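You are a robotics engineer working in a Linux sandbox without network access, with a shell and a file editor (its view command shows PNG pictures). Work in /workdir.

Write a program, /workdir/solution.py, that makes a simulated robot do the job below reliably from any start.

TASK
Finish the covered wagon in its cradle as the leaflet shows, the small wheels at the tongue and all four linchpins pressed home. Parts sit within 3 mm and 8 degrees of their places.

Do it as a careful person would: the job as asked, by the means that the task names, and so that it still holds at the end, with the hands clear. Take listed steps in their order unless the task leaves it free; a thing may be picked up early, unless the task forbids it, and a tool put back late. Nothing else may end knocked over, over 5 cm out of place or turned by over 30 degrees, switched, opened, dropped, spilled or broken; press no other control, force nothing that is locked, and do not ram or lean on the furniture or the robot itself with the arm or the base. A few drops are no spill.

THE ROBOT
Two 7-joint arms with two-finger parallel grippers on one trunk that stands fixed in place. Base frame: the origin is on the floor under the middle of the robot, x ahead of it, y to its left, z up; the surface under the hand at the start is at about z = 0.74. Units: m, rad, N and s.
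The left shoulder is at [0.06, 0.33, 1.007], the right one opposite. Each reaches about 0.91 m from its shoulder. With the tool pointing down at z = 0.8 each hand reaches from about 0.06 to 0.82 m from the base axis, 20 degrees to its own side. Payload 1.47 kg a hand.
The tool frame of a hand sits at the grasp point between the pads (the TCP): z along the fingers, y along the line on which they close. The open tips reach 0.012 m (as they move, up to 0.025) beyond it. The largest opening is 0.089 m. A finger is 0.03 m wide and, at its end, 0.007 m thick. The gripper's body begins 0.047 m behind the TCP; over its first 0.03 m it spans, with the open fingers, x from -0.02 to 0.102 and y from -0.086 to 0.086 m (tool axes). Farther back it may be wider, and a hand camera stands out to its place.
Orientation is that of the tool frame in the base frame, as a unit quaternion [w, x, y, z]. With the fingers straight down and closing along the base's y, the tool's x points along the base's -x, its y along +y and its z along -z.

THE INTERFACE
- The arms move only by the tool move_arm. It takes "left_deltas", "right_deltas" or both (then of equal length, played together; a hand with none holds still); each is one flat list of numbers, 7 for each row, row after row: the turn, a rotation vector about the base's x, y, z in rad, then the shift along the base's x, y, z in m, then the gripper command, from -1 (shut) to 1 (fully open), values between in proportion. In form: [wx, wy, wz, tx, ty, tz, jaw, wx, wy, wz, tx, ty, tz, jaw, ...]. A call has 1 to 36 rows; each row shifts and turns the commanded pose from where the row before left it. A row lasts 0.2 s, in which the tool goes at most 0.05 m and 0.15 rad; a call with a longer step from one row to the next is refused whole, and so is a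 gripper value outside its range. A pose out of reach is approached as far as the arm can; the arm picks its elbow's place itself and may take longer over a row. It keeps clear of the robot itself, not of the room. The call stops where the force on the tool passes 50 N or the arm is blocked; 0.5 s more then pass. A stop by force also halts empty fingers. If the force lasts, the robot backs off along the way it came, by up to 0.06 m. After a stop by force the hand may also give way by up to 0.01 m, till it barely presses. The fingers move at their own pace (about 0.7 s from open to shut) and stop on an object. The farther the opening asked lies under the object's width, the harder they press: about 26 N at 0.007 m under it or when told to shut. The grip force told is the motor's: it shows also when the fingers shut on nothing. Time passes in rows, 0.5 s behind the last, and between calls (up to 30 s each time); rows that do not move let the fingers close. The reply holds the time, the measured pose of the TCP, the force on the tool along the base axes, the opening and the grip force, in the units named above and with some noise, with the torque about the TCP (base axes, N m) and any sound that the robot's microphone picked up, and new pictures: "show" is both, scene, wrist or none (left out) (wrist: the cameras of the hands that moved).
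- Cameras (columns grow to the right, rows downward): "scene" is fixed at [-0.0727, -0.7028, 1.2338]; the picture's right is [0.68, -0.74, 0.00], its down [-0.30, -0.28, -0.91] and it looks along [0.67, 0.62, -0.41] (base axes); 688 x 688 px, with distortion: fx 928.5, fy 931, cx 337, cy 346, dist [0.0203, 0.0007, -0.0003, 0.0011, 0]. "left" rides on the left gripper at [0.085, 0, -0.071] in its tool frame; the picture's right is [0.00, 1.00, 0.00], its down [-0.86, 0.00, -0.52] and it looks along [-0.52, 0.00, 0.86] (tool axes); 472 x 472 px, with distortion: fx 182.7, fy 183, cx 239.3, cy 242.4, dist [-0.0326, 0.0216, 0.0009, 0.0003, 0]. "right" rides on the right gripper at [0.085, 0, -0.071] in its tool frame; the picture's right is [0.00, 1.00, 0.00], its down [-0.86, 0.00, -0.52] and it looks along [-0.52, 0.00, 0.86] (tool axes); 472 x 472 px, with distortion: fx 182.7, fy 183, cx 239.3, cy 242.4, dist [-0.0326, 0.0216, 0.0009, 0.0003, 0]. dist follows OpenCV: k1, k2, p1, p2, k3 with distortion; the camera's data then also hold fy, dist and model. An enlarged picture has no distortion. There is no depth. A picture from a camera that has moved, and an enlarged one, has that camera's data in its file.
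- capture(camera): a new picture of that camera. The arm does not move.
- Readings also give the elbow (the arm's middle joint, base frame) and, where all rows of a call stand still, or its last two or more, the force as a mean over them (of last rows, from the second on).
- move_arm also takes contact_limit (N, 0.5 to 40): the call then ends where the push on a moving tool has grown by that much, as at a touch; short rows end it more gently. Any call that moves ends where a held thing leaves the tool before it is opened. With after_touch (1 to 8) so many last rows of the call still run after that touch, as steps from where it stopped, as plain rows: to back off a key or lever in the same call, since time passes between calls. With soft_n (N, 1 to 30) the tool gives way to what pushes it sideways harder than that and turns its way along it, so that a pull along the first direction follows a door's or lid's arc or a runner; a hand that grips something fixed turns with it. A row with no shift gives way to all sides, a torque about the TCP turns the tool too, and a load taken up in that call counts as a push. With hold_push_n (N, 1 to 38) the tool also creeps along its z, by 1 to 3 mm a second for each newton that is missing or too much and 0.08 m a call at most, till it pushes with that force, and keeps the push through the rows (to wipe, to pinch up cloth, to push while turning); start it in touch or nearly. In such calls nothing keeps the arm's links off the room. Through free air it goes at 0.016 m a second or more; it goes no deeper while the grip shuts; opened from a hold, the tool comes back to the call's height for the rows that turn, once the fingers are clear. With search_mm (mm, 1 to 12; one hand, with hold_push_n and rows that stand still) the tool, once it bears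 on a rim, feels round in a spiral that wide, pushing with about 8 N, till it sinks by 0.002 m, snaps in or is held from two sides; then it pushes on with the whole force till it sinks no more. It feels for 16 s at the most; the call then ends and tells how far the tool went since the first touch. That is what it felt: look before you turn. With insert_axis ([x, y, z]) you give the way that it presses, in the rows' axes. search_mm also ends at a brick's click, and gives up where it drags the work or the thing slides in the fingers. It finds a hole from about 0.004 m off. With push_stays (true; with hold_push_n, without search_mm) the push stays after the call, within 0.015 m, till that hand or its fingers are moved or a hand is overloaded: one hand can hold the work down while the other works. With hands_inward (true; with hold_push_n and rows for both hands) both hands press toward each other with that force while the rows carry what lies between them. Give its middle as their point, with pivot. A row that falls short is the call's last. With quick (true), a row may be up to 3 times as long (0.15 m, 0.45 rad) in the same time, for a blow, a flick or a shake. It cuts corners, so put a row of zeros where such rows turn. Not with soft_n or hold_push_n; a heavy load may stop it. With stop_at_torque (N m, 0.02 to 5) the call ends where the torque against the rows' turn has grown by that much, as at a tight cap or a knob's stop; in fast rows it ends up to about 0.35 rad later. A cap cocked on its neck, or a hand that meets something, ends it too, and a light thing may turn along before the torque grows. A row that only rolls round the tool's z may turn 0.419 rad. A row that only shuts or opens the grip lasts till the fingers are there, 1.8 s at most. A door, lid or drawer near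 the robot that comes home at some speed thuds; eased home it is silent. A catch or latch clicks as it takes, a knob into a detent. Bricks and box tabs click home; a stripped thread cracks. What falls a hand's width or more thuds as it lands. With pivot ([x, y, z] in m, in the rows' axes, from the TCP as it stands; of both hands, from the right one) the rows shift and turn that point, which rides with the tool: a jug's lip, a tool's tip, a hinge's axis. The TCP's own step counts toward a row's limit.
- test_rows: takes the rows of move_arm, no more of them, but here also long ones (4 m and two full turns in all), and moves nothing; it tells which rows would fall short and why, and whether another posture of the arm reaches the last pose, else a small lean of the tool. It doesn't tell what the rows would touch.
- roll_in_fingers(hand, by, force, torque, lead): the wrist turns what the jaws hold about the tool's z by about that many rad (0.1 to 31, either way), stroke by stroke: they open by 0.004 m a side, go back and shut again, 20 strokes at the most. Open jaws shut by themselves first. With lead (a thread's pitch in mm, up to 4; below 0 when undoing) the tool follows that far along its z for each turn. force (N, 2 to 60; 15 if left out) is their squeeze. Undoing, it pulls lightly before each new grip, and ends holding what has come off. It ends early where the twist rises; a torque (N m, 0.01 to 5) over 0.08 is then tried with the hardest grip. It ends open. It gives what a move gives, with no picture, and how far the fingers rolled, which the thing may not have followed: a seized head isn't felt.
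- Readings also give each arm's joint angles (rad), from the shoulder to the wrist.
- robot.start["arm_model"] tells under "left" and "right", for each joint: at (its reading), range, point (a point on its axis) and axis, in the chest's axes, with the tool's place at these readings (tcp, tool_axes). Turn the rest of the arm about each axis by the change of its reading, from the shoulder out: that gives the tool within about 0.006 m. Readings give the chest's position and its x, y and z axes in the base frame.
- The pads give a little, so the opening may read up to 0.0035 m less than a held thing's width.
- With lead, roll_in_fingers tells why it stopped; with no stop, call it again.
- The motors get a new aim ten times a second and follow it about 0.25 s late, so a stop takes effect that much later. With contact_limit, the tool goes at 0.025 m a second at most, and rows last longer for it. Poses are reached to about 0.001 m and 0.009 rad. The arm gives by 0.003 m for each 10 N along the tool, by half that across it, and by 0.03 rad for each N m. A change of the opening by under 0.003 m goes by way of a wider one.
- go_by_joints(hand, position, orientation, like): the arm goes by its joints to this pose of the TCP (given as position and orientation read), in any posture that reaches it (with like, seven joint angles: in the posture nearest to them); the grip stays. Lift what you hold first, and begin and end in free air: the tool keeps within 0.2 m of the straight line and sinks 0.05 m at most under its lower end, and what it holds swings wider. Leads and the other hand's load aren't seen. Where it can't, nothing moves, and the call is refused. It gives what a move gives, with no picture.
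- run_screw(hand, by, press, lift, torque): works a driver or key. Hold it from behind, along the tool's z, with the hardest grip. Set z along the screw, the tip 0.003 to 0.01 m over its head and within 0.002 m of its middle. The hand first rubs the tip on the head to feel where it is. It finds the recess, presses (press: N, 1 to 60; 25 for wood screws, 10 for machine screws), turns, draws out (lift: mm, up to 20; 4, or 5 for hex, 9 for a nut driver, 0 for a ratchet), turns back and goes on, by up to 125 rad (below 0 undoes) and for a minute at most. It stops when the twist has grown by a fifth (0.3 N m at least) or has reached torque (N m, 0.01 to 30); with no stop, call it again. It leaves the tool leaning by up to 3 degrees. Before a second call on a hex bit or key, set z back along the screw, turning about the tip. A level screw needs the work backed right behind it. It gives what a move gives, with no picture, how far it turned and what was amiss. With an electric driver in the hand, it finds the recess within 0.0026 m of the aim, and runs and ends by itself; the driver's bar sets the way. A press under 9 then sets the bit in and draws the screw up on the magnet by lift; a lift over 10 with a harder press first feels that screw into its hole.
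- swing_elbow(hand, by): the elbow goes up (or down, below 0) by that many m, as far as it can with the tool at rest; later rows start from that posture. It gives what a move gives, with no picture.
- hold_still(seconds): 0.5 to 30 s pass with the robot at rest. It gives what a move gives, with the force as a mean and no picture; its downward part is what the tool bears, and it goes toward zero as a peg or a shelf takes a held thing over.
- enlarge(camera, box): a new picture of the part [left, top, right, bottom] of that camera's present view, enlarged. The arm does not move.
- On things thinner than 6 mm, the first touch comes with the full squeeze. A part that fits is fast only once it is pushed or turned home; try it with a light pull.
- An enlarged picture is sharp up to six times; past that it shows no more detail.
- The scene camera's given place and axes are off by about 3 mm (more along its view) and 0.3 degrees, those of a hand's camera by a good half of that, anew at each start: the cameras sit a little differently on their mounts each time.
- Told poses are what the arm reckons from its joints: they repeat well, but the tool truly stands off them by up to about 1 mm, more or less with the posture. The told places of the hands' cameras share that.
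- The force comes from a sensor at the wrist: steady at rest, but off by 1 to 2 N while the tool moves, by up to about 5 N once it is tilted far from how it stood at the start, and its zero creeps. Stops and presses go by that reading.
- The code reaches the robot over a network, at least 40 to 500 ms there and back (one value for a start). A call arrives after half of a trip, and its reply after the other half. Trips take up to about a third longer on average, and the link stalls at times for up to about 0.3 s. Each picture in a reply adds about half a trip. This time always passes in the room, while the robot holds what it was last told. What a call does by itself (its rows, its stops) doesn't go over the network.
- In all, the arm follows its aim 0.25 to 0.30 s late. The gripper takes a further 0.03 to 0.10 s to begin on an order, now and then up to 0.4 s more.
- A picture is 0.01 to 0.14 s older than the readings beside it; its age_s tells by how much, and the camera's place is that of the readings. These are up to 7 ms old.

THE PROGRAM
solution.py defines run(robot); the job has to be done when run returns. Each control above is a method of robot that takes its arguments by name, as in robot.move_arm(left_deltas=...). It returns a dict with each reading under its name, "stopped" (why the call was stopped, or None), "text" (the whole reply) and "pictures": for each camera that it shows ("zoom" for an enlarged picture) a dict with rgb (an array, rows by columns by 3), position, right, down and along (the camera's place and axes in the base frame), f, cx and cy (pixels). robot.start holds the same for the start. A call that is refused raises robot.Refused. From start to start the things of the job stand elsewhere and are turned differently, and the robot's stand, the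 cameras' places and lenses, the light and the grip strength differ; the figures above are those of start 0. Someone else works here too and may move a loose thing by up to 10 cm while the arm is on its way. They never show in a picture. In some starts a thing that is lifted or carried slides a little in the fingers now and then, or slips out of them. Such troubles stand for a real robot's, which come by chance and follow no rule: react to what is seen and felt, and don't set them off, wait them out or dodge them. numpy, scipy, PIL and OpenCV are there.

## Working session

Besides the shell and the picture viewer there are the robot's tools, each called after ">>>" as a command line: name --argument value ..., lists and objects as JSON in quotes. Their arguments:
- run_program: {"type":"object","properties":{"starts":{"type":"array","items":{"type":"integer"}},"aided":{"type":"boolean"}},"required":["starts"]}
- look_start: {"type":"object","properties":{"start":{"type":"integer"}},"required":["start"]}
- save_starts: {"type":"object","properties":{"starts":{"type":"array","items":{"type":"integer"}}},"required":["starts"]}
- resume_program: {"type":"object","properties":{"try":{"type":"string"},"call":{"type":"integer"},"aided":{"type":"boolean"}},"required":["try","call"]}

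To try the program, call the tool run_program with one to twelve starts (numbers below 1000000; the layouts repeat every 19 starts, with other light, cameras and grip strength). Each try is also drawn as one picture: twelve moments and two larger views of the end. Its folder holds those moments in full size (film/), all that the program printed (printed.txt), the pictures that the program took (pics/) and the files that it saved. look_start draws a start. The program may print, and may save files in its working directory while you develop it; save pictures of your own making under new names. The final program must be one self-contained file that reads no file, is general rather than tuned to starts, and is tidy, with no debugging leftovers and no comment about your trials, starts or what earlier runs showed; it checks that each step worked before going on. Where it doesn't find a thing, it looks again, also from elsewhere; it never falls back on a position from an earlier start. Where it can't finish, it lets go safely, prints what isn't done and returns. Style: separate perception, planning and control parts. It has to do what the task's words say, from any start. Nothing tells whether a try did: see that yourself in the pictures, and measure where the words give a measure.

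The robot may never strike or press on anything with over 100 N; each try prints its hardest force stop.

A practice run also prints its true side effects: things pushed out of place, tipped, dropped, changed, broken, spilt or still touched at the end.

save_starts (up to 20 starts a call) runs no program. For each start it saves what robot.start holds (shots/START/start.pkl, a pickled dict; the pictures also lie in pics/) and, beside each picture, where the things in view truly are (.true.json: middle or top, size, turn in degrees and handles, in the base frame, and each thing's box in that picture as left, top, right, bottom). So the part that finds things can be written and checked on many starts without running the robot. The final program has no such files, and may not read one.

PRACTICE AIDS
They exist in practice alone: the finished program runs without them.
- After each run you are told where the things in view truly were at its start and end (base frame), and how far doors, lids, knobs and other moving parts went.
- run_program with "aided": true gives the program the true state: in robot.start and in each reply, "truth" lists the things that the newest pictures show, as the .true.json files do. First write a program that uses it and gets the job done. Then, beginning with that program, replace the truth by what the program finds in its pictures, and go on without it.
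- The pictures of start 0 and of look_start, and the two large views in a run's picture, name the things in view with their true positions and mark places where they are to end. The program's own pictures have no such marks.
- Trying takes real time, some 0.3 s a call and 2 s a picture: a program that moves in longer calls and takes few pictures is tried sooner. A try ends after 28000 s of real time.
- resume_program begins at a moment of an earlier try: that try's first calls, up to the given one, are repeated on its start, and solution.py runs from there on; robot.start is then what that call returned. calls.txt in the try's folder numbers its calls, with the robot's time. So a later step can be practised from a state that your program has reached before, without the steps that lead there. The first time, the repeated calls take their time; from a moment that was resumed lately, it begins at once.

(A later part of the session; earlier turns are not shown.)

```bash
cd /workdir; cat src/a_geometry.py src/b_kit.py
```

```text
"""Assembles the covered wagon in its cradle, in the order of the leaflet.

The file has five parts: geometry, the model of the kit, perception, planning and control.
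Lengths are in metres; the drawings of the kit are in millimetres.
"""
import collections
import functools
import itertools

import cv2
import numpy as np
from scipy.ndimage import gaussian_filter
from scipy.spatial import ConvexHull
from scipy.spatial.transform import Rotation

MM = 0.001
DEG = np.pi / 180
EX, EY, EZ = np.eye(3)


# ======================================================================================
# Geometry
# ======================================================================================

def unit(v):
    v = np.asarray(v, float)
    return v / np.maximum(np.linalg.norm(v, axis=-1, keepdims=True), 1e-12)


def frame(rotation=None, position=(0, 0, 0)):
    pose = np.eye(4)
    if rotation is not None:
        pose[:3, :3] = rotation
    pose[:3, 3] = position
    return pose


def shift(vector):
    return frame(None, vector)


def turn(rotation_vector):
    return frame(Rotation.from_rotvec(rotation_vector).as_matrix())


def turn_about(point, rotation_vector):
    return shift(point) @ turn(rotation_vector) @ shift(-np.asarray(point))


def inverse(pose):
    return np.linalg.inv(pose)


def apply(pose, points):
    """The points moved by a pose, or by each of a stack of poses."""
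    if pose.ndim > 2:
        return points @ pose[..., :3, :3].swapaxes(-1, -2) + pose[..., None, :3, 3]
    return np.asarray(points) @ pose[:3, :3].T + pose[:3, 3]


def rotation_between(a, b):
    """Rotation vector, in base axes, that takes pose a to pose b."""
    return Rotation.from_matrix(b[:3, :3] @ a[:3, :3].T).as_rotvec()


def blend(a, b, part):
    """The pose that lies this part of the way from pose a to pose b."""
    return shift(part * (b - a)[:3, 3]) @ turn_about(a[:3, 3], part * rotation_between(a, b)) @ a


def swing(a, b):
    """Shortest rotation vector that takes direction a to direction b."""
    axis = np.cross(a, b)
    return unit(axis) * np.arctan2(np.linalg.norm(axis), np.dot(a, b))


def angle(a, b):
    return float(np.arccos(np.clip(unit(a) @ unit(b), -1, 1)))


def distance(a, b):
    return float(np.linalg.norm(np.subtract(a, b)))


def box(x, y, z):
    """Corners of a block, from its ranges in millimetres."""
    return np.array(list(itertools.product(x, y, z)), float) * MM


def lathe(profile, axis=2, at=(0, 0, 0), sides=32):
    """Corners of a turned piece, from (radius, height) pairs in millimetres."""
    a = np.arange(sides) * 2 * np.pi / sides
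    rings = [np.c_[r * np.cos(a), r * np.sin(a), np.full(sides, h)] for r, h in profile]
    return (np.roll(np.vstack(rings), axis - 2, axis=1) + at) * MM


def ring(radius, at, normal, squeeze=1.0, sides=32):
    """A round line on a flat face: the rim of a hole or a change of colour."""
    normal = np.asarray(normal, float)
    points = lathe([(radius, 0)], int(np.argmax(np.abs(normal))), sides=sides) * [squeeze, 1, 1]
    return np.vstack([points, points[:1]]) + np.multiply(at, MM), np.tile(normal, (sides + 1, 1))


def cloud(solids, spacing):
    """Points all over the surface of convex solids, their corners among them."""
    points = []
    for corners in solids:
        for triangle in corners[ConvexHull(corners).simplices]:
            count = int(np.linalg.norm(triangle - triangle[[1, 2, 0]], axis=1).max() / spacing * 2) + 1
            weights = [(i, j, count - i - j) for i in range(count + 1) for j in range(count + 1 - i)]
            points.append(np.array(weights) @ triangle / count)
    points = np.vstack(points)
    points = points[np.argsort(-np.abs(points - points.mean(0)).sum(1))]
    kept = np.unique(np.floor(points / spacing), axis=0, return_index=True)[1]
    return np.vstack([points[kept], *solids])


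class Shape:
    """Convex solids and lines on them, sampled along every edge that a camera could see.

    Blanks are solids that only hide things. Of a dark shape only the outline shows.
    """

    def __init__(self, solids, lines=(), blanks=(), spacing=0.001, dark=False):
        self.solids, self.spacing, self.dark = list(solids) + list(blanks), spacing, dark
        self.corners = np.vstack(self.solids)
        self.planes = []
        edges = []
        for index, corners in enumerate(self.solids):
            hull = ConvexHull(corners)
            self.planes.append(np.unique(hull.equations.round(7), axis=0))
            if index < len(solids):
                edges += self._hull_edges(hull)
        for points, normals in lines:
            edges += [(points[k], points[k + 1], normals[k], normals[k], True) for k in range(len(points) - 1)]
        start, end, face_a, face_b, sharp = (np.array(column) for column in zip(*edges))
        length = np.linalg.norm(end - start, axis=1)
        count = np.maximum(1, np.round(length / spacing)).astype(int)
        edge = np.repeat(np.arange(len(count)), count)
        part = np.concatenate([(np.arange(n) + 0.5) / n for n in count])[:, None]
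        self.points = start[edge] * (1 - part) + end[edge] * part
        self.tangents = unit(end - start)[edge]
        self.face_a, self.face_b, self.sharp = face_a[edge], face_b[edge], sharp[edge]
        self.weights = (length / count / spacing)[edge]
        self.bounds = [(c.mean(0), np.linalg.norm(c - c.mean(0), axis=1).max()) for c in self.solids]
        self.middle = (self.corners.min(0) + self.corners.max(0)) / 2
        self.radius = np.linalg.norm(self.corners - self.middle, axis=1).max()

    @staticmethod
    def _hull_edges(hull):
        normals = hull.equations[:, :3]
        edges = []
        for face, (corners, others) in enumerate(zip(hull.simplices, hull.neighbors)):
            for k, other in enumerate(others):
                cosine = normals[face] @ normals[other]
                if other > face and cosine < 1 - 1e-7:
                    a, b = hull.points[np.delete(corners, k)]
                    edges.append((a, b, normals[face], normals[other], cosine < np.cos(50 * DEG)))
        return edges

    def hides(self, points, eye, slack=0.0003):
        """Which of the points lie behind or in this shape as seen from the eye (all in its frame)."""
        hidden = np.zeros(len(points), bool)
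        rays = eye - points
        squares = np.maximum((rays ** 2).sum(1), 1e-12)
        for planes, (centre, radius) in zip(self.planes, self.bounds):
            along = np.clip(((centre - points) * rays).sum(1) / squares, 0, 1)
            near = ~hidden & (((points + along[:, None] * rays - centre) ** 2).sum(1) < radius ** 2)
            if near.any():
                height = points[near] @ planes[:, :3].T + planes[:, 3] + slack
                rate = rays[near] @ planes[:, :3].T
                crossing = -height / np.where(np.abs(rate) < 1e-12, 1e-12, rate)
                enter = np.where(rate < 0, crossing, 0).max(1).clip(0)
                leave = np.where(rate >= 0, crossing, 1).min(1).clip(None, 1)
                hidden[near] = enter < leave
        return hidden

    def edges_seen(self, eye):
        """Indices of the edge samples that show from the eye, given in the shape's frame."""
        view = unit(eye - self.points)
        a, b = (self.face_a * view).sum(1), (self.face_b * view).sum(1)
        chosen = np.flatnonzero(((a > 0) != (b > 0)) | (self.sharp & (np.minimum(a, b) > 0.12)))
        chosen = chosen[~self.hides(self.points[chosen], eye, 0.0001)]
        if self.dark:
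            chosen = chosen[~self.hides(self.points[chosen], 2 * self.points[chosen] - eye, 0.00002)]
        return chosen

    def gap(self, points):
        """A lower bound of each point's distance from the shape, negative inside it."""
        return np.min([(points @ p[:, :3].T + p[:, 3]).max(-1) for p in self.planes], axis=0)


# ======================================================================================
# The kit, the bench and the gripper
# ======================================================================================

TABLE = 0.74
BOARD_THICKNESS = 0.009
BENCH = ((-0.24, 0.55), (-0.575, 0.575))   # x and y from the cradle; a wall or a machine may adjoin
WIDEST = 0.0889
MIRROR = np.array([1, -1, 1])


class Kind:
    """A sort of loose part.

    painted: points just inside it that show its paint from any side.
    steady, shaky: the directions of the part that may point up as it lies; it is only set down steady.
    grips: closing axis, width, and the points of the part that the pads should cover.
    twins: the turns that leave it looking the same.
    """

    def __init__(self, name, shape, paint, painted, steady, shaky, grips, twins):
        self.name, self.shape, self.paint, self.painted = name, shape, paint, painted
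        self.steady, self.rests, self.grips = steady, steady + shaky, grips
        self.twins, self.is_round = np.array(twins), len(twins) > 2
        self.points = cloud(shape.solids, 0.003)

    def resting(self, up, spot, heading=0.0):
        """Pose in which the part lies on a level spot, its middle over it."""
        tip_over = turn(swing(up, EZ) if up[2] > -1 else np.pi * EX)
        pose = turn(heading * EZ) @ tip_over @ shift(-self.shape.middle)
        return shift(spot - EZ * self.lowest(pose)) @ pose

    def twist(self, a, b):
        """The angle by which two poses of the part look turned against each other."""
        traces = np.einsum("ij,nji->n", b[:3, :3].T @ a[:3, :3], self.twins[:, :3, :3])
        return float(np.arccos(np.clip((traces.max() - 1) / 2, -1, 1)))

    def attitudes(self):
        """The poses in which it can lie with its middle at the origin, turned in small steps."""
        poses = []
        for up, heading in itertools.product(self.rests, np.arange(0, 360, 15) * DEG):
            pose = self.resting(up, np.zeros(3), heading)
            if all(self.twist(pose, other) > 9 * DEG for other in poses):
                poses.append(shift(-self.centre(pose)) @ pose)
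        return np.array(poses)

    def levelled(self, pose, tolerance):
        """The pose set straight about the part's middle, if it is that near to a way of lying."""
        across = np.cross(EZ, pose[:3, 2])
        if self.is_round and np.linalg.norm(across) > 0.5:
            pose = pose @ turn(EZ * np.arctan2(across @ pose[:3, 1], across @ pose[:3, 0]))
        ups = np.array([pose[:3, :3] @ twin[:3, :3] @ up for twin in self.twins for up in self.rests])
        up = ups[ups[:, 2].argmax()]
        return turn_about(self.centre(pose), swing(up, EZ)) @ pose if angle(up, EZ) < tolerance else pose

    def lowest(self, pose):
        return apply(pose, self.shape.corners)[:, 2].min()

    def centre(self, pose):
        return apply(pose, self.shape.middle)


def line_between(a, b):
    return np.linspace(a, b, 9) * MM


SPINS = [turn(k * 15 * DEG * EZ) for k in range(24)]


def make_wheel(name, radius):
    rings = ((6.4, 7), (radius - 5.5, 3.8), (radius - 1, 3.8))
    shape = Shape([lathe([(radius, -3.8), (radius, 3.8)], sides=48), lathe([(11, -7), (11, 7)])],
                  [ring(r, (0, 0, k * z), (0, 0, k)) for k in (-1, 1) for r, z in rings])
    grips = [(EX, 2 * radius * MM, line_between((0, 0, -4), (0, 0, 4)))]
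    painted = lathe([(r, k * z) for r, z in ((radius - 7, 3), (9, 6)) for k in (-1, 1)], sides=16)
    return Kind(name, shape, "red", painted, [EZ], [EY], grips, SPINS + [spin @ turn(np.pi * EX) for spin in SPINS])


def make_pin():
    shape = Shape([lathe([(6, 14), (6, 25.2), (5.5, 26.5), (4.2, 27)]),
                   lathe([(1, 0), (1.9, 1.5), (1.9, 14)], sides=16)], spacing=0.0005)
    grips = [(EX, 0.012, line_between((0, 0, 17.5), (0, 0, 25))), (EX, 0.0038, line_between((0, 0, 2), (0, 0, 9)))]
    painted = lathe([(5, 15), (5, 20), (4.5, 26), (0.5, 8)], sides=10)
    return Kind("linchpin", shape, "yellow", painted, [EY], [EZ, -EZ], grips, SPINS)


def make_barrel():
    shape = Shape([lathe([(9.8, 0), (11.15, 7), (11.4, 14), (11.15, 21), (9.8, 28)]),
                   lathe([(11.4, 6), (11.4, 7.6)]), lathe([(11.4, 20.4), (11.4, 22)])],
                  [ring(2.85, (0, 0, 0), -EZ)], spacing=0.0007)
    grips = [(EX, 0.023, line_between((0, 0, z), (0, 0, z + 9))) for z in (13.5, 5.5)]
    painted = lathe([(8.5, 1), (10, 14), (8.5, 27)], sides=12)
    return Kind("barrel", shape, "brown", painted, [EZ, EY], [-EZ], grips, SPINS)


def make_seat():
    shape = Shape([box((-23, 23), (-10.6, 11), (0, 16)), box((-25, 25), (-12.6, 12), (16, 20)),
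                   box((-25, 25), (7.6, 12), (20, 36))], [ring(2.85, (x, 0, 0), -EZ) for x in (-14, 14)])
    ends = (((0, -8, 18), (0, 8, 18)), ((0, -12, 18), (0, -3, 18)), ((0, 10, 24), (0, 10, 35)))
    grips = [(EX, 0.05, line_between(*end)) for end in ends] + [(EY, 0.0246, line_between((-9, 0, 18), (9, 0, 18)))]
    painted = np.vstack([box(np.linspace(-22, 22, 5), (-9.5, 10), (1, 10)),
                         box(np.linspace(-24, 24, 5), (-11.5, 0, 11), (18,)),
                         box(np.linspace(-24, 24, 5), (10,), (27, 35))])
    return Kind("seat", shape, "green", painted, [EZ, -EY], [EY, EX, -EX], grips, [np.eye(4)])


def make_hood():
    a = np.linspace(0, np.pi, 25)
    across, up = np.r_[27, 27 * np.cos(a), -27], np.r_[9, 33 + 27 * np.sin(a), 9]
    normals = np.c_[np.r_[1, np.cos(a), -1], 0 * up, np.r_[0, np.sin(a), 0]]

    def section(y):
        return np.c_[across, np.full(len(up), y), up] * MM

    shape = Shape([np.vstack([section(-46), section(46)]), box((-20.75, 20.75), (-40.5, 40.5), (0, 9))],
                  [ring(17, (0, k * 46, 34), k * EY, 0.8) for k in (-1, 1)]
                  + [(section(k * y), normals) for k in (-1, 1) for y in (12, 15.2, 38.8, 42)], spacing=0.002)
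    grips = [(EX, 0.054, line_between((0, y - 8, 20), (0, y + 8, 30))) for y in (0, -24, 24)]
    grips += [(EZ, 0.06, line_between((0, y - 8, 30), (0, y + 8, 30))) for y in (0, -24, 24)]
    painted = np.vstack([section(y)[::2] for y in np.linspace(-46, 46, 5)]) * 0.94 + 2 * MM * EZ
    return Kind("hood", shape, "cream", painted, [EZ, EY], [EX, -EZ], grips, [np.eye(4), turn(np.pi * EZ)])


SMALL_WHEEL, LARGE_WHEEL = make_wheel("small wheel", 22.9), make_wheel("large wheel", 27.9)
PIN, BARREL, SEAT, HOOD = make_pin(), make_barrel(), make_seat(), make_hood()
KINDS = (HOOD, SEAT, LARGE_WHEEL, SMALL_WHEEL, BARREL, PIN)

# The wagon's frame: on the table under the cradle's middle, x away from the tongue.
AXLES = ((-50, 45), (45, 50))
PIN_HOLE = 53.6
PEGS = ((-63, -14), (-63, 14), (82, -14), (82, 14))


def make_body():
    solids = [box((-79.9, 97.7), (-26.9, 26.9), (62, 67.9)),
              box((-39.9, 51.8), (-26.9, -21.8), (67.9, 89.7)), box((-39.9, 51.8), (21.8, 26.9), (67.9, 89.7)),
              box((-39.9, -35), (-21.8, 21.8), (67.9, 89.7)), box((47, 51.8), (-21.8, 21.8), (67.9, 89.7)),
              box((-119.8, -50), (-3.8, 3.8), (47, 51.9)), box((-107.8, -102.2), (-21.8, 21.8), (51.9, 56.8))]
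    solids += [lathe([(2.5, 68), (2.5, 75.4), (1.9, 76)], at=(x, y, 0), sides=16) for x, y in PEGS]
    lines = []
    a = np.arange(17) * np.pi / 8
    dx, dy = 2.2 * np.cos(a), 2.2 * np.sin(a)
    dz = np.sqrt(36 - dx ** 2)
    for x, z in AXLES:
        solids += [lathe([(4.7, -63), (6, -61.7), (6, 61.7), (4.7, 63)], 1, (x, 0, z)),
                   box((x - 7, x + 7), (-31, 31), (z - 6, 62))]
        lines += [(np.c_[x + dx, y + dy, z + dz] * MM, np.c_[dx, 0 * a, dz] / 6) for y in (-PIN_HOLE, PIN_HOLE)]
    return Shape(solids, lines)


def make_board(side):
    """A board with its pin block and its two wheel stands, which lie on the wagon's side of it."""
    solids = [box((-95, 95), (-100, 100), (0, 9)), box((-50, 50), (0, 24), (9, 26)),
              box((-72, -24), (60, 80), (9, 17)), box((16, 68), (60, 80), (9, 17))]
    solids = [corners * [1, -side, 1] for corners in solids]
    return Shape(solids[:2], [ring(2.3, (x, -side * 12, 26), EZ) for x in (-28, 28)], solids[2:], spacing=0.002)


BODY = make_body()
CRADLE = Shape([box((-85, 85), (-65, 65), (0, 10))] + [box((-20, 10), (27.6 * k, 35.4 * k), (10, 82)) for k in (-1, 1)],
               blanks=[box((-38, 38), (-27, 27), (10, 62))], spacing=0.002)
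BOX_RIM = np.vstack([line_between((-37.5, 24.4 * k, 89), (49.4, 24.4 * k, 89)) for k in (-1, 1)]
                    + [line_between((x, -24.4, 89), (x, 24.4, 89)) for x in (-37.5, 49.4)])
BOARD_FACE = box(np.linspace(-93, 93, 13), np.linspace(-98, 98, 13), (9,))
BOARDS = {side: make_board(side) for side in (-1, 1)}
LEAFLET = Shape([np.vstack([box((0, 190), (-210, 210), (0,)), box((140, 144), (-210, 210), (265,))])], spacing=0.005)


class Place:
    """Where a part belongs on the wagon, the direction in which it goes on, and how far.

    shorts: how far from home the part may be let go, to drop or be pushed the rest of the way; the best first.
    keeper: the place of the pin that keeps the part on.
    """

    def __init__(self, name, kind, position, rotation=(0, 0, 0), way=-EZ, stroke=8, shorts=(0, 3.5), keeper=None):
        self.name, self.kind, self.way, self.keeper = name, kind, np.asarray(way), keeper
        self.stroke, self.shorts = stroke * MM, np.multiply(shorts, MM)
        self.pose = shift(np.multiply(position, MM)) @ turn(rotation)

    def before(self, length):
        """The part's pose on the wagon at this distance from home."""
        return shift(-length * self.way) @ self.pose

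    def remaining(self, pose):
        """How far a part in this pose on the wagon still has to go."""
        return float((self.kind.centre(self.pose) - self.kind.centre(pose)) @ self.way)

    def tolerance(self, mounted):
        """How far from home the part may be seen. A wheel must leave room for its pin, and may then slide up to it."""
        if self.keeper:
            return 0.0032 if self.keeper in mounted else 0.0018
        return 0.0025

    def bears(self, kind, pose):
        """Whether a part in this pose on the wagon has started onto this place."""
        if kind is not self.kind:
            return False
        astray = distance(kind.centre(pose), kind.centre(self.before(self.remaining(pose))))
        return astray < 0.004 and abs(self.remaining(pose)) < self.stroke - 0.003 and kind.twist(pose, self.pose) < 0.3


def make_places():
    places = []
    for side, name in ((-1, "left"), (1, "right")):
        wheels, pins = [], []
        for (x, z), end, wheel in zip(AXLES, ("front", "rear"), (SMALL_WHEEL, LARGE_WHEEL)):
            pins.append(Place(f"{name} {end} linchpin", PIN, (x, side * PIN_HOLE, z - 8), stroke=14, shorts=(0, 7)))
            wheels.append(Place(f"{name} {end} wheel", wheel, (x, side * 38, z), np.pi / 2 * EX, -side * EY,
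                                stroke=32, shorts=(14, 19), keeper=pins[-1]))
        places += wheels + pins
    places += [Place(f"{name} barrel", BARREL, (82, y, 68)) for name, y in (("left", -14), ("right", 14))]
    places.append(Place("seat", SEAT, (-63, 0, 68), -np.pi / 2 * EZ))
    places.append(Place("hood", HOOD, (6, 0, 81), np.pi / 2 * EZ, stroke=9))
    return places


PLACES = make_places()


def fingertip(opening):
    """How far the tips reach beyond the TCP; the fingers swing on parallel links."""
    return np.sqrt(0.055 ** 2 - (opening / 2 - 0.009) ** 2) - 0.03004


def finger_solids(opening):
    """The blades of the fingers, and their thicker ends behind them, in the tool's frame."""
    y, z = opening / 2 / MM, fingertip(opening) / MM
    blade = np.vstack([box((-x, x), (y, y + 6.2), (z - back,)) for x, back in ((16, 38), (16, 4), (15, 1.2), (12, 0))])
    solids = [blade, box((-16, 16), (y + 6, y + 11.7), (z - 38, z - 19))]
    return solids + [corners * MIRROR for corners in solids]


def hand_solids(opening):
    """The rest of the gripper: knuckles, housing, camera and wrist."""
    y, z = opening / 2 / MM, fingertip(opening) / MM
    knuckle = np.vstack([box((-14, 14), (y + 3, y + 13), (z - 38,)), box((-10, 10), (y, y + 34), (z - 58,)),
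                         box((-10, 10), (y, y + 38), (z - 70,)), box((-10, 10), (20, 48), (-98,))])
    housing = np.vstack([box((-20, 20), (-36, 36), (-47,)), box((-26, 30), (-46, 46), (-77,)),
                         lathe([(42, -150)], sides=12)])
    camera = np.vstack([box((70, 102), (-16, 16), (-90, -57)), box((35,), (-6, 6), (-132, -115))])
    return [knuckle, knuckle * MIRROR, housing, camera, box((-58, -30), (-22, 22), (-128, -88)),
            lathe([(45, -150), (45, -240)], sides=12)]


@functools.lru_cache(maxsize=64)
def gripper_shape(opening):
    """The fingers as the hand's camera sees them, past their rounded corners."""
    y, z = opening / 2 / MM, fingertip(opening) / MM
    finger = [box((-14.6, 13.2), (y, y + 1.1), (z - 33, z - 1.4)), box((-17, 17), (y + 1.1, y + 6), (z - 38, z - 4.1))]
    back = box((-16, 16), (y + 6, y + 11.7), (z - 40, z - 20.3))
    return Shape(finger + [corners * MIRROR for corners in finger],
                 blanks=[back, back * MIRROR] + hand_solids(opening)[:3], dark=True)


def on_table(pose):
    """The nearest pose that stands level on the table."""
    return shift((*pose[:2, 3], TABLE)) @ turn(np.arctan2(pose[1, 0], pose[0, 0]) * EZ)


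class Part:
    """A part of the kit, where it was last seen or left."""

    def __init__(self, kind, pose):
        self.kind, self.pose = kind, pose

    @property
    def centre(self):
        return self.kind.centre(self.pose)


class Bench:
    """All that is known to be on the bench.

    Parts on the wagon are kept in the wagon's frame. Phantoms were seen from afar but not from near.
    """

    def __init__(self, wagon):
        self.wagon, self.furniture, self.loose, self.mounted, self.phantoms = wagon, {}, [], {}, []

    def take_stock(self, parts):
        """Notes newly found parts: as mounted if they stand on a free place, else as loose."""
        self.loose = list(parts)
        for part, place in itertools.product(parts, PLACES):
            pose = inverse(self.wagon) @ part.pose
            if part in self.loose and place not in self.mounted and place.bears(part.kind, pose):
                self.loose.remove(part)
                self.mounted[place] = place.before(max(0, place.remaining(pose)))

    @property
    def cradle(self):
        return on_table(self.wagon)

    def things(self, without=(), loose=True):
        """Shapes and poses; the wagon's body, a loose part or a place may be left out."""
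        things = {BODY: (BODY, self.wagon), CRADLE: (CRADLE, self.cradle)}
        things.update({place: (place.kind.shape, self.wagon @ pose) for place, pose in self.mounted.items()})
        things.update({part: (part.kind.shape, part.pose) for part in self.loose if loose})
        return [thing for key, thing in things.items() if key not in without] + list(self.furniture.items())
```

```bash
cd /workdir; cat src/c_perception.py
```

```text
# ======================================================================================
# Perception
# ======================================================================================

LEAST_MERIT = 0.36


def camera_pose(picture):
    axes = np.transpose([picture[key] for key in ("right", "down", "along")])
    return frame(Rotation.from_matrix(axes).as_matrix(), picture["position"])


def ramp(value, low, high):
    return np.clip((value - low) / (high - low), 0, 1)


def paint_maps(rgb, white):
    """How much each pixel looks like each paint: 1 if it surely does, 0.5 if it may be that paint in shade."""
    light = np.log(np.minimum(rgb / white, 255 / white.max()) + 6).astype(np.float32)
    a, b, level = light[..., 0] - light[..., 1], light[..., 1] - light[..., 2], light.max(2)
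    shade = 0.5 * ramp(level - np.percentile(level, 85), -1.1, -1.6)
    red = ramp(a - 1.5 * b, 0.2, 0.45)
    ivory = ramp(a + 2 * b, 0.05, 0.14) * ramp(a, 0.17, 0.12) * ramp(a, -0.1, -0.03) * ramp(b, 0.5, 0.35)
    glare = ramp(rgb.min(2), 220, 240) * (0.5 + 0.5 * ramp(level - np.median(level), 0.1, 0.25))
    return {"red": np.maximum(red, shade),
            "yellow": ramp(b - a, 0.3, 0.5) * ramp(b, 0.45, 0.7) * ramp(a, -0.15, -0.05),
            "green": np.maximum(ramp(a, -0.08, -0.18) * ramp(b, -0.03, 0.07), 0.6 * shade),
            "blue": ramp(a + b, -0.25, -0.5) * ramp(b, -0.05, -0.15),
            "brown": np.maximum(ramp(a, 0.28, 0.38) * ramp(a - b, -0.13, -0.04) * (1 - red), shade),
            "tan": ramp(a + b, 0.15, 0.3) * ramp(a, 0.05, 0.12),
            "cream": np.maximum(ivory * ramp(shade, 0.3, 0), glare).astype(np.float32)}


class View:
    """One picture of a hand's camera, with the gripper that stands in its way."""

    def __init__(self, picture, tool, mount, opening, white):
        self.camera = tool @ mount
        self.eye, self.focal = self.camera[:3, 3], picture["f"]
        self.lens = np.array([[self.focal, 0, picture["cx"]], [0, self.focal, picture["cy"]], [0, 0, 1]])
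        self.matrix = self.lens @ inverse(self.camera)[:3]
        self.gripper = (gripper_shape(round(opening, 4)), tool)
        self.rgb = cv2.GaussianBlur(picture["rgb"].astype(np.float32), (0, 0), 0.8)
        self.size, self.white = len(self.rgb), white
        gx, gy = (cv2.Scharr(self.rgb, -1, *order, scale=1 / 32) for order in ((1, 0), (0, 1)))
        level = cv2.dilate(self.rgb.max(2), np.ones((9, 9), np.uint8)) + 15
        self.structure = np.dstack([(a * b).mean(2) / level ** 2 for a, b in ((gx, gx), (gx, gy), (gy, gy))])

    def paints(self):
        return paint_maps(self.rgb, self.white)

    def project(self, points):
        """Pixels and depths of points."""
        seen = points @ self.matrix[:, :3].T + self.matrix[:, 3]
        depth = np.maximum(seen[..., 2], 1e-3)
        return seen[..., :2] / depth[..., None], depth

    def sample(self, image, points, outside):
        """The values of a map of this view where the rows of points show."""
        pixels = self.project(np.atleast_2d(points))[0].astype(np.float32)
        pixels = pixels if pixels.ndim > 2 else pixels[None]
        return cv2.remap(image, pixels, None, cv2.INTER_LINEAR, borderValue=outside)

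    def uncovered(self, screens):
        """A map that is 1 where neither the gripper nor a screen covers the picture."""
        free = np.ones((self.size, self.size), np.float32)
        for shape, pose in (self.gripper, *screens):
            for corners in shape.solids:
                pixels, depth = self.project(apply(pose, corners))
                if (depth > 0.01).sum() > 2:
                    hull = cv2.convexHull(pixels[depth > 0.01].clip(-9999, 9999).astype(np.int32))
                    cv2.fillConvexPoly(free, hull, 0)
        return cv2.erode(free, np.ones((7, 7), np.uint8))

    def over_table(self, low, high):
        """A map that is 1 where the camera looks toward this rectangle of the table."""
        plane = np.array([[high[0] - low[0], 0, low[0]], [0, high[1] - low[1], low[1]], [0, 0, TABLE], [0, 0, 1]])
        v, u = np.mgrid[:self.size, :self.size]
        x, y, w = np.moveaxis(np.dstack([u, v, np.ones_like(u)]) @ inverse(self.matrix @ plane).T, 2, 0)
        return ((x > 0) & (x < w) & (y > 0) & (y < w)).astype(np.float32)

    def shows(self, points, screens=()):
        """Which points lie in the picture and behind none of the screens, given as (shape, pose)."""
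        pixels = self.project(points)[0]
        shown = ((pixels > 2) & (pixels < self.size - 3)).all(1)
        for shape, pose in screens:
            back = inverse(pose)
            shown[shown] = ~shape.hides(apply(back, points[shown]), apply(back, self.eye))
        return shown

    def edge_strength(self, direction):
        """A map (0 to 1) of the edges whose normal has this direction."""
        c, s = np.cos(direction), np.sin(direction)
        across = self.structure @ np.float32([c * c, 2 * c * s, s * s])
        energy = np.maximum(0, across - 8 * (self.structure[..., 0] + self.structure[..., 2] - across))
        return (energy / (energy + 0.03 ** 2)) ** 2

    def crossings(self, pixels, normals, reach):
        """Offsets and strengths (0 to 1) of the edges that cross each line through a pixel along its normal."""
        steps = np.arange(-reach - 1, reach + 2)
        grid = (pixels[:, None] + steps[:, None] * normals[:, None]).astype(np.float32)
        xx, xy, yy = np.moveaxis(cv2.remap(self.structure, grid, None, cv2.INTER_LINEAR), 2, 0)
        across = xx * normals[:, :1] ** 2 + 2 * xy * normals[:, :1] * normals[:, 1:] + yy * normals[:, 1:] ** 2
        slope = np.sqrt(np.maximum(across, 0))
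        before, here, after = slope[:, :-2], slope[:, 1:-1], slope[:, 2:]
        energy = np.maximum(0, across - 4 * (xx + yy - across))[:, 1:-1] * ((here >= before) & (here > after))
        nudge = np.clip((after - before) / np.maximum(4 * here - 2 * before - 2 * after, 1e-9), -0.5, 0.5)
        return steps[1:-1] + nudge, energy / (energy + 0.03 ** 2)


class Edges:
    """The edges that a shape should show in a view, and the edges that the picture has near them."""

    def __init__(self, shape, pose, view, screens, reach):
        index = shape.edges_seen(apply(inverse(pose), view.eye))
        self.scale = view.focal / view.project(apply(pose, shape.middle))[1]
        stride = max(1, int(2 / (shape.spacing * self.scale)), len(index) // 900)
        index = index[::stride]
        if shape is not view.gripper[0]:
            screens = [*screens, view.gripper]
        self.index = index = index[view.shows(apply(pose, shape.points[index]), screens)]
        points = apply(pose, shape.points[index])
        self.pixels, depth = view.project(points)
        rates = (view.matrix[:2, :3] - self.pixels[:, :, None] * view.matrix[2, :3]) / depth[:, None, None]
        along = (rates @ (shape.tangents[index] @ pose[:3, :3].T)[:, :, None])[..., 0]
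        self.normals = normals = unit(along[:, ::-1] * (1, -1))
        self.lengths = shape.weights[index] * shape.spacing * stride * np.linalg.norm(along, axis=1) / self.scale
        by_shift = (normals[:, None] @ rates)[:, 0]
        self.rates = np.hstack([by_shift, np.cross(points - apply(pose, shape.middle), by_shift)])
        self.offsets = self.strengths = np.zeros((0, 1))
        if len(index) and reach:
            self.offsets, self.strengths = view.crossings(self.pixels, normals, int(min(reach * self.scale, 80)) + 2)

    def matches(self, motion, blur):
        """For each edge point after the motion: how well it is met, its miss, and the miss to be expected."""
        sigma = np.hypot(blur * self.scale, 0.6)
        misses = self.offsets - (self.rates @ motion)[:, None]
        votes = self.strengths ** 2 * np.exp(-0.5 * (misses / sigma) ** 2)
        return votes.max(1), (votes * misses).sum(1) / (votes.sum(1) + 1e-9), sigma


class Fit:
    """Where a shape was found: its pose, the share of its edges that were met, and their length."""

    def __init__(self, pose, support, length):
        self.pose, self.support, self.length = pose, support, length


def leeway(shifts, turns, axes=np.eye(3), pivot=(0, 0, 0)):
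    """Stiffness that ties a fit to its first guess.

    The spreads (mm, degrees) hold along the given axes, for a pivot at this offset from the shape's middle.
    """
    spreads = np.r_[np.ones(3) * shifts * MM, np.ones(3) * turns * DEG]
    lever = np.block([[axes.T, axes.T @ np.cross(pivot, np.eye(3))], [np.zeros((3, 3)), axes.T]])
    return lever.T @ np.diag(spreads ** -2.0) @ lever


def fit(shape, guess, views, stiffness, reach, finest, screens=(), start=None):
    """Moves a shape until its edges lie on those of the pictures, looking ever less far for them."""
    pose = guess if start is None else start
    levels = max(2, int(np.log(reach / finest) / np.log(1.7)) + 2)
    for blur in np.geomspace(reach, finest, levels):
        sets = [Edges(shape, pose, view, screens, 3 * blur) for view in views]
        middle = apply(pose, shape.middle)
        strayed = np.r_[middle - apply(guess, shape.middle), rotation_between(guess, pose)]
        motion = np.zeros(6)
        for _ in range(5):
            curvature, pull = stiffness.copy(), -stiffness @ (strayed + motion)
            for edges in sets:
                met, miss, sigma = edges.matches(motion, blur)
                weights = edges.lengths / 0.003 * met / sigma ** 2
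                curvature += edges.rates.T @ (edges.rates * weights[:, None])
                pull += edges.rates.T @ (weights * miss)
            motion += np.linalg.solve(curvature, pull)
        pose = shift(motion[:3]) @ turn_about(middle, motion[3:]) @ pose
    length = sum(edges.lengths.sum() for edges in sets)
    met = sum(edges.lengths @ edges.matches(motion, finest)[0] for edges in sets)
    return Fit(pose, met / max(length, 1e-6), length)


def camera_mount(view):
    """How the camera truly sits on the tool, from a view of the open fingers; and how well they were met."""
    shape, tool = view.gripper
    found = fit(shape, tool, [view], leeway(2, 0.15, pivot=view.eye - apply(tool, shape.middle)), 0.003, 0.0001)
    return inverse(found.pose) @ view.camera, found.support


def white_of(view):
    """The colour cast of a camera, from the grey bench ahead of its hand."""
    x, y = view.gripper[1][:2, 3]
    spots = np.array(list(itertools.product(x + np.linspace(0, 0.2, 40), y + np.linspace(-0.2, 0.3, 80), [TABLE])))
    rgb = view.sample(view.rgb, spots, 0)[0]
    rgb = rgb[(rgb.min(1) > 50) & (rgb.max(1) < 248) & (rgb.max(1) < 1.45 * rgb.min(1))]
    return np.median(rgb / rgb.mean(1, keepdims=True), axis=0) if len(rgb) > 20 else np.ones(3)


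class Search:
    """Looks for things of one paint in several views: first for the paint itself, then for their edges."""

    CELL = 0.004

    def __init__(self, paint, views, screens=(), covers=()):
        """Screens may stand before what is sought; whatever shows on covers is not looked at."""
        self.views, self.screens = views, list(screens)
        self.free = [view.uncovered(covers) for view in views]
        self.maps = [np.where(free > 0, view.paints[paint], np.float32(0.4)) for view, free in zip(views, self.free)]

    def spots(self, low, high, radius, count, ground=None):
        """The points of a region, over the ground, round which the views agree on most paint; the best first."""
        columns, rows = (np.subtract(high, low)[:2] / self.CELL).astype(int)
        heights = np.arange(low[2], high[2], 1.5 * self.CELL)
        votes, seen = np.zeros((2, len(heights), rows, columns), np.float32)
        for view, free, paint in zip(self.views, self.free, self.maps):
            free = free * view.over_table(low, high) if ground else free
            layers = cv2.blur(np.dstack([ramp(paint, 0.5, 1) * free, free]), (3, 3))
            for k, height in enumerate(heights):
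                plane = np.array([[self.CELL, 0, low[0]], [0, self.CELL, low[1]], [0, 0, height], [0, 0, 1]])
                flat = cv2.warpPerspective(layers, view.matrix @ plane, (columns, rows),
                                           flags=cv2.INTER_LINEAR | cv2.WARP_INVERSE_MAP)
                votes[k] += flat[..., 0]
                seen[k] += flat[..., 1]
        y, x = np.mgrid[:rows, :columns]
        if ground:
            votes *= heights[:, None, None] > ground.height(np.dstack([x, y]) * self.CELL + low[:2], 0.003) + 0.002
        votes = gaussian_filter(votes / (seen + 1), np.array([1 / 1.5, 1, 1]) * radius / 4 / self.CELL)
        best, spots = votes.max(0), []
        while len(spots) < count and best.max() > 0.02:
            j, i = np.unravel_index(best.argmax(), best.shape)
            spots.append(np.array([low[0] + i * self.CELL, low[1] + j * self.CELL, heights[votes[:, j, i].argmax()]]))
            best[np.hypot(x - i, y - j) * self.CELL < radius + self.CELL] = 0
        return spots

    def near(self, spot):
        """The views that show the spot, with their maps."""
        return [(view, paint) for view, free, paint in zip(self.views, self.free, self.maps)
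                if view.sample(free, spot, 0).item() > 0.5]

    @staticmethod
    def coverage(points, poses, near):
        """The share of the points that show the paint, for each pose."""
        placed = apply(poses, points)
        return np.mean([view.sample(paint, placed, 0.4).mean(1) for view, paint in near], axis=0)

    def slide(self, points, poses, near, step, level=False):
        """The poses shifted to where the points show most paint, and their coverage."""
        moves = np.array(list(itertools.product((0, -1, 1), (0, -1, 1), (0,) if level else (0, -1, 1))))
        for size in step * np.array([1, 1, 0.6, 0.35, 0.2]):
            tried = np.repeat(poses[:, None], len(moves), 1)
            tried[..., :3, 3] += size * moves
            scores = self.coverage(points, tried.reshape(-1, 4, 4), near).reshape(len(poses), -1)
            poses = tried[np.arange(len(poses)), scores.argmax(1)]
        return poses, scores.max(1)


def find_standing(shape, painted, search, region, radius, headings):
    """Fit of a thing that stands upright on the bench, from the points of it that show the paint sought."""
    middle = painted.mean(0)
    low, high = (np.r_[corner, TABLE + middle[2] + k * MM] for k, corner in enumerate(region))
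    fits = []
    for spot in search.spots(low, high, radius, 2):
        poses = np.array([shift(spot) @ turn(heading * EZ) @ shift(-middle) for heading in headings])
        poses, scores = search.slide(painted, poses, list(zip(search.views, search.maps)), radius / 4, level=True)
        fits += [fit(shape, pose, search.views, leeway((8, 8, 0.7), (0.2, 0.2, 5)), 0.005, 0.0005, search.screens)
                 for pose in poses[np.argsort(-scores)[:3]]]
    return max(fits, key=lambda found: found.support * found.length, default=Fit(None, 0, 0))


def find_wagon(views):
    return find_standing(BODY, BOX_RIM, Search("blue", views), ((0.3, -0.3), (0.85, 0.3)), 0.06,
                         np.arange(-24, 25, 4) * DEG)


def find_board(side, cradle, views):
    search = Search("tan", views, covers=[(BODY, cradle), (CRADLE, cradle)])
    region = cradle[:2, 3] + np.sort([(-0.15, side * 0.15), (0.1, side * 0.42)], axis=0)
    return find_standing(BOARDS[side], BOARD_FACE, search, region, 0.14, np.arange(-30, 31, 3) * DEG)


def find_leaflet(cradle, views):
    guesses = [cradle @ shift((x, y, 0)) @ turn(heading * DEG * EZ)
               for x in np.arange(0.14, 0.29, 0.025) for y in np.arange(-0.12, 0.07, 0.045) for heading in (-9, 0)]
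    fits = [fit(LEAFLET, guess, views, leeway((20, 20, 1), (0.3, 0.3, 6)), 0.012, 0.003) for guess in guesses]
    return max(fits, key=lambda found: found.support * found.length)


class Patch:
    """A small copy of a view's paint and edges round a spot, on which a shape is tried at all shifts at once."""

    RADIUS, REACH, HALF, DIRECTIONS = 24, 28, 64, 12

    def __init__(self, view, paint, spot, radius):
        self.view, self.spot = view, spot
        self.centre, depth = view.project(spot)
        self.zoom = self.RADIUS * depth / (radius * view.focal)
        warp = np.c_[self.zoom * np.eye(2), self.HALF - self.zoom * self.centre]
        size = (2 * self.HALF + 1,) * 2
        spread = np.ones((int(1 / self.zoom) | 1,) * 2, np.uint8)
        layers = []
        for direction in np.arange(self.DIRECTIONS) * np.pi / self.DIRECTIONS:
            strength = cv2.dilate(view.edge_strength(direction), spread)
            strength = cv2.dilate(cv2.warpAffine(strength, warp, size, borderValue=0.25), np.ones((3, 3), np.uint8))
            layers.append(cv2.GaussianBlur(strength, (0, 0), 1))
        layers.append(cv2.warpAffine(paint, warp, size, borderValue=0.4))
        self.windows = np.lib.stride_tricks.sliding_window_view(np.array(layers), (2 * self.REACH + 1,) * 2, (1, 2))

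    def offsets(self, moves):
        """Where these shifts of a shape lie in a table of scores."""
        return (self.zoom * (self.view.project(self.spot + moves)[0] - self.centre) + self.REACH)[None].astype("f")

    def _scores(self, layers, pixels, weights):
        corner = np.round(self.zoom * (pixels - self.centre)).astype(int) + self.HALF - self.REACH
        x, y = corner.clip(0, self.windows.shape[1] - 1).T
        return np.tensordot((weights / max(weights.sum(), 1e-9)).astype("f"), self.windows[layers, y, x], 1)

    def edge_scores(self, edges):
        layers = np.round(np.arctan2(*edges.normals.T[::-1]) / np.pi * self.DIRECTIONS).astype(int) % self.DIRECTIONS
        return self._scores(layers, edges.pixels, edges.lengths)

    def paint_scores(self, points):
        return self._scores(-1, self.view.project(points)[0], np.ones(len(points)))


class PartSearch(Search):
    """Looks for the loose parts of one kind. The ground is the relief of all that they may lie on."""

    def __init__(self, kind, views, bench, ground):
        super().__init__(kind.paint, views, bench.things(loose=False), [(LEAFLET, bench.furniture[LEAFLET])])
        self.kind, self.ground = kind, ground

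    def merit(self, found, near):
        """How well a fit explains edges and paint; a part can neither hover nor sink into the bench or beyond it."""
        points = apply(found.pose, self.kind.points)
        amiss = max(self.ground.clearance(points, 0.003), TABLE - points[:, 2].min(),
                    self.ground.sides[0] - points[:, 1].min(), points[:, 1].max() - self.ground.sides[1])
        paint = self.coverage(self.kind.painted, found.pose[None], near).item()
        return np.sqrt(found.support * paint) * min(1, found.length / 0.05) - 0.3 * ramp(amiss, 0.003, 0.012)

    def guesses(self, spot, near):
        """The likeliest poses round a spot: every attitude is tried at every shift, against edges and paint."""
        kind = self.kind
        poses = shift(spot) @ kind.attitudes
        moves = np.array(list(itertools.product(np.linspace(-0.7, 0.7, 21), repeat=3))) * kind.shape.radius
        scores, weights = np.zeros((len(poses), len(moves))), np.full((len(poses), 1), 0.1)
        for view, paint in near:
            patch = Patch(view, paint, spot, kind.shape.radius)
            offsets = patch.offsets(moves)
            for k, pose in enumerate(poses):
                edges = Edges(kind.shape, pose, view, self.screens, 0)
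                weight = edges.lengths.sum() / kind.shape.radius
                table = patch.edge_scores(edges) + 0.5 * patch.paint_scores(apply(pose, kind.painted))
                scores[k] += weight * cv2.remap(table, offsets, None, cv2.INTER_LINEAR)[0]
                weights[k] += weight
        lowest = apply(poses, kind.shape.corners)[..., 2].min(1, keepdims=True) + moves[:, 2]
        scores = scores / weights - 0.5 * ramp(TABLE - lowest, 0.003, 0.012)
        poses[:, :3, 3] += moves[scores.argmax(1)]
        return poses[np.argsort(-scores.max(1))[:6]]

    def examine(self, spot, *known):
        """The best fit of the part near a spot, and its merit; poses known from before are tried as well."""
        near = sorted(self.near(spot), key=lambda pair: distance(pair[0].eye, spot) / pair[0].focal)[:5]
        if not near:
            return None, 0
        shape, views = self.kind.shape, [view for view, _ in near]
        fits = [fit(shape, pose, views, leeway(4, 10), shape.radius / 12, 0.001, self.screens)
                for pose in (*known, *self.guesses(spot, near))]
        return max(((found, self.merit(found, near)) for found in fits), key=lambda pair: pair[1])

    def candidates(self, low, high, count):
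        """Pairs of a merit and a part, for the likeliest spots of a region."""
        results = [self.examine(spot) for spot in self.spots(low, high, self.kind.shape.radius, count, self.ground)]
        return [(merit, Part(self.kind, found.pose)) for found, merit in results if merit > LEAST_MERIT]


def overlap(a, b):
    """Whether two parts would have to share space."""
    points = apply(inverse(a.pose) @ b.pose, b.kind.points)
    return distance(a.centre, b.centre) < 0.008 or (a.kind.shape.gap(points) < 0.001).mean() > 0.12


def hole_down(pose, views):
    """The pose of a barrel, turned over if the pictures show its hole at the other end."""
    spots = np.array(list(itertools.product(np.linspace(-8, 8, 33), repeat=2))) * MM
    spots = np.c_[spots, 0 * spots[:, 0]][np.hypot(*spots.T) < 0.008]
    middle = np.hypot(*spots[:, :2].T) < 0.0045
    poses = [pose, turn_about(BARREL.centre(pose), np.pi * pose[:3, 0]) @ pose]
    evidence = [0, 0]
    for (k, end), view in itertools.product(enumerate(poses), views):
        facing = unit(end[:3, 3] - view.eye) @ end[:3, 2]
        if facing > 0.25 and view.shows(end[None, :3, 3], [view.gripper])[0]:
            light = view.sample(view.rgb, apply(end, spots), 0)[0, :, 0] + 6
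            darkness = np.log(np.median(light) / np.percentile(light[middle], 20))
            evidence[k] += facing * np.log(np.median(light) / 6) * np.clip(darkness - 0.3, -0.3, 0.3)
    return poses[int(np.argmax(evidence))]


def find_parts(bench, ground, views):
    """The parts that are not on the wagon yet, as many of them as the views show."""
    low, high = (bench.cradle[:3, 3] + (*corner, z) for corner, z in zip(np.transpose(BENCH), (0.006, 0.135)))
    high[0] = low[0] + 0.56
    wanted = {kind: sum(place.kind is kind and place not in bench.mounted for place in PLACES) for kind in KINDS}
    candidates = []
    for kind in filter(wanted.get, KINDS):
        alike = sum(count for other, count in wanted.items() if other.paint == kind.paint)
        candidates += PartSearch(kind, views, bench, ground).candidates(low - 0.01 * EX, high, alike + 4)
    known = [Part(place.kind, bench.wagon @ pose) for place, pose in bench.mounted.items()]
    parts = []
    doubts = {part: sum(other.kind is part.kind and distance(other.centre, part.centre) < 0.012
                        for other in bench.phantoms) for _, part in candidates}
    for _, part in sorted(candidates, key=lambda pair: 0.15 * doubts[pair[1]] - pair[0]):
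        if wanted[part.kind] and not any(overlap(other, part) for other in known + parts):
            wanted[part.kind] -= 1
            part.pose = part.kind.levelled(part.pose, (22 if part.kind in (PIN, BARREL) else 7) * DEG)
            if part.kind is BARREL:
                part.pose = hole_down(part.pose, views)
            gap = ground.clearance(apply(part.pose, part.kind.points), 0)
            part.pose = shift(-gap * EZ) @ part.pose if abs(gap) < 0.005 else part.pose
            parts.append(part)
    return parts


def find_again(part, bench, ground, views):
    """The exact pose of a part from near, or None if it is not where it was."""
    kind = part.kind
    search = PartSearch(kind, views, bench, ground)
    search.screens = bench.things(without=[part])
    found, merit = search.examine(part.centre, part.pose)
    if merit < LEAST_MERIT:
        return None
    pose = fit(kind.shape, found.pose, views, leeway(2, 4), 0.0012, 0.0002, search.screens).pose
    return kind.levelled(hole_down(pose, views) if kind is BARREL else pose, 3 * DEG)


def find_body(bench, views, screens=()):
    """The wagon's body from near; it may have shifted or tipped a little in its cradle."""
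    screens = bench.things(without=[BODY]) + list(screens)
    return fit(BODY, bench.wagon, views, leeway((1.5, 1.5, 1), (1.5, 1, 0.7)), 0.002, 0.00015, screens)


def find_held(bench, kind, held, view):
    """The fit of a part in the fingers, which keep it in their plane but may have let it slide or turn."""
    tool, screens = view.gripper[1], bench.things(loose=False)
    guess, axes = tool @ held, tool[:3, :3]
    firm = fit(kind.shape, guess, [view], leeway((0.4, 0.15, 0.4), (1, 1.5, 1), axes), 0.001, 0.00012, screens)
    middle = kind.centre(guess)
    across = unit(np.cross(axes[:, 1], middle - view.eye))
    starts = [shift(slide * across) @ turn_about(middle, pitch * axes[:, 1]) @ guess
              for slide in (0, -0.0035, 0.0035, -0.007, 0.007, 0.011) for pitch in (0, -0.25, 0.25)]
    loose = leeway((2, 0.2, 3), (2, 8, 2), axes)
    slid = max((fit(kind.shape, guess, [view], loose, 0.002, 0.00012, screens, start) for start in starts),
               key=lambda found: found.support)
    return slid if slid.support > 1.15 * firm.support + 0.03 else firm


def paint_share(kind, pose, views, screens):
    """How much of the part's paint the views show where it would be seen in this pose."""
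    points = apply(pose, kind.painted)
    samples = [view.sample(view.paints[kind.paint], points, 0)[0][view.shows(points, [view.gripper, *screens])]
               for view in views]
    return sum(map(np.sum, samples)) / (sum(map(len, samples)) + 1)


def find_mounted(bench, place, views):
    """The fit of a part on its peg or in its hole, or None if there is none."""
    kind, screens = place.kind, bench.things(without=[place])
    stiffness = leeway(0.4 + 3 * np.abs(place.way), 2, bench.wagon[:3, :3])
    lengths = [place.remaining(bench.mounted.get(place, place.pose)), 0, 0.3 * place.stroke, 0.6 * place.stroke]
    found = max((fit(kind.shape, bench.wagon @ place.before(length), views, stiffness, 0.0015, 0.0002, screens)
                 for length in set(lengths)), key=lambda found: found.support)
    return found if found.support > 0.18 and paint_share(kind, found.pose, views, screens) > 0.2 else None
```

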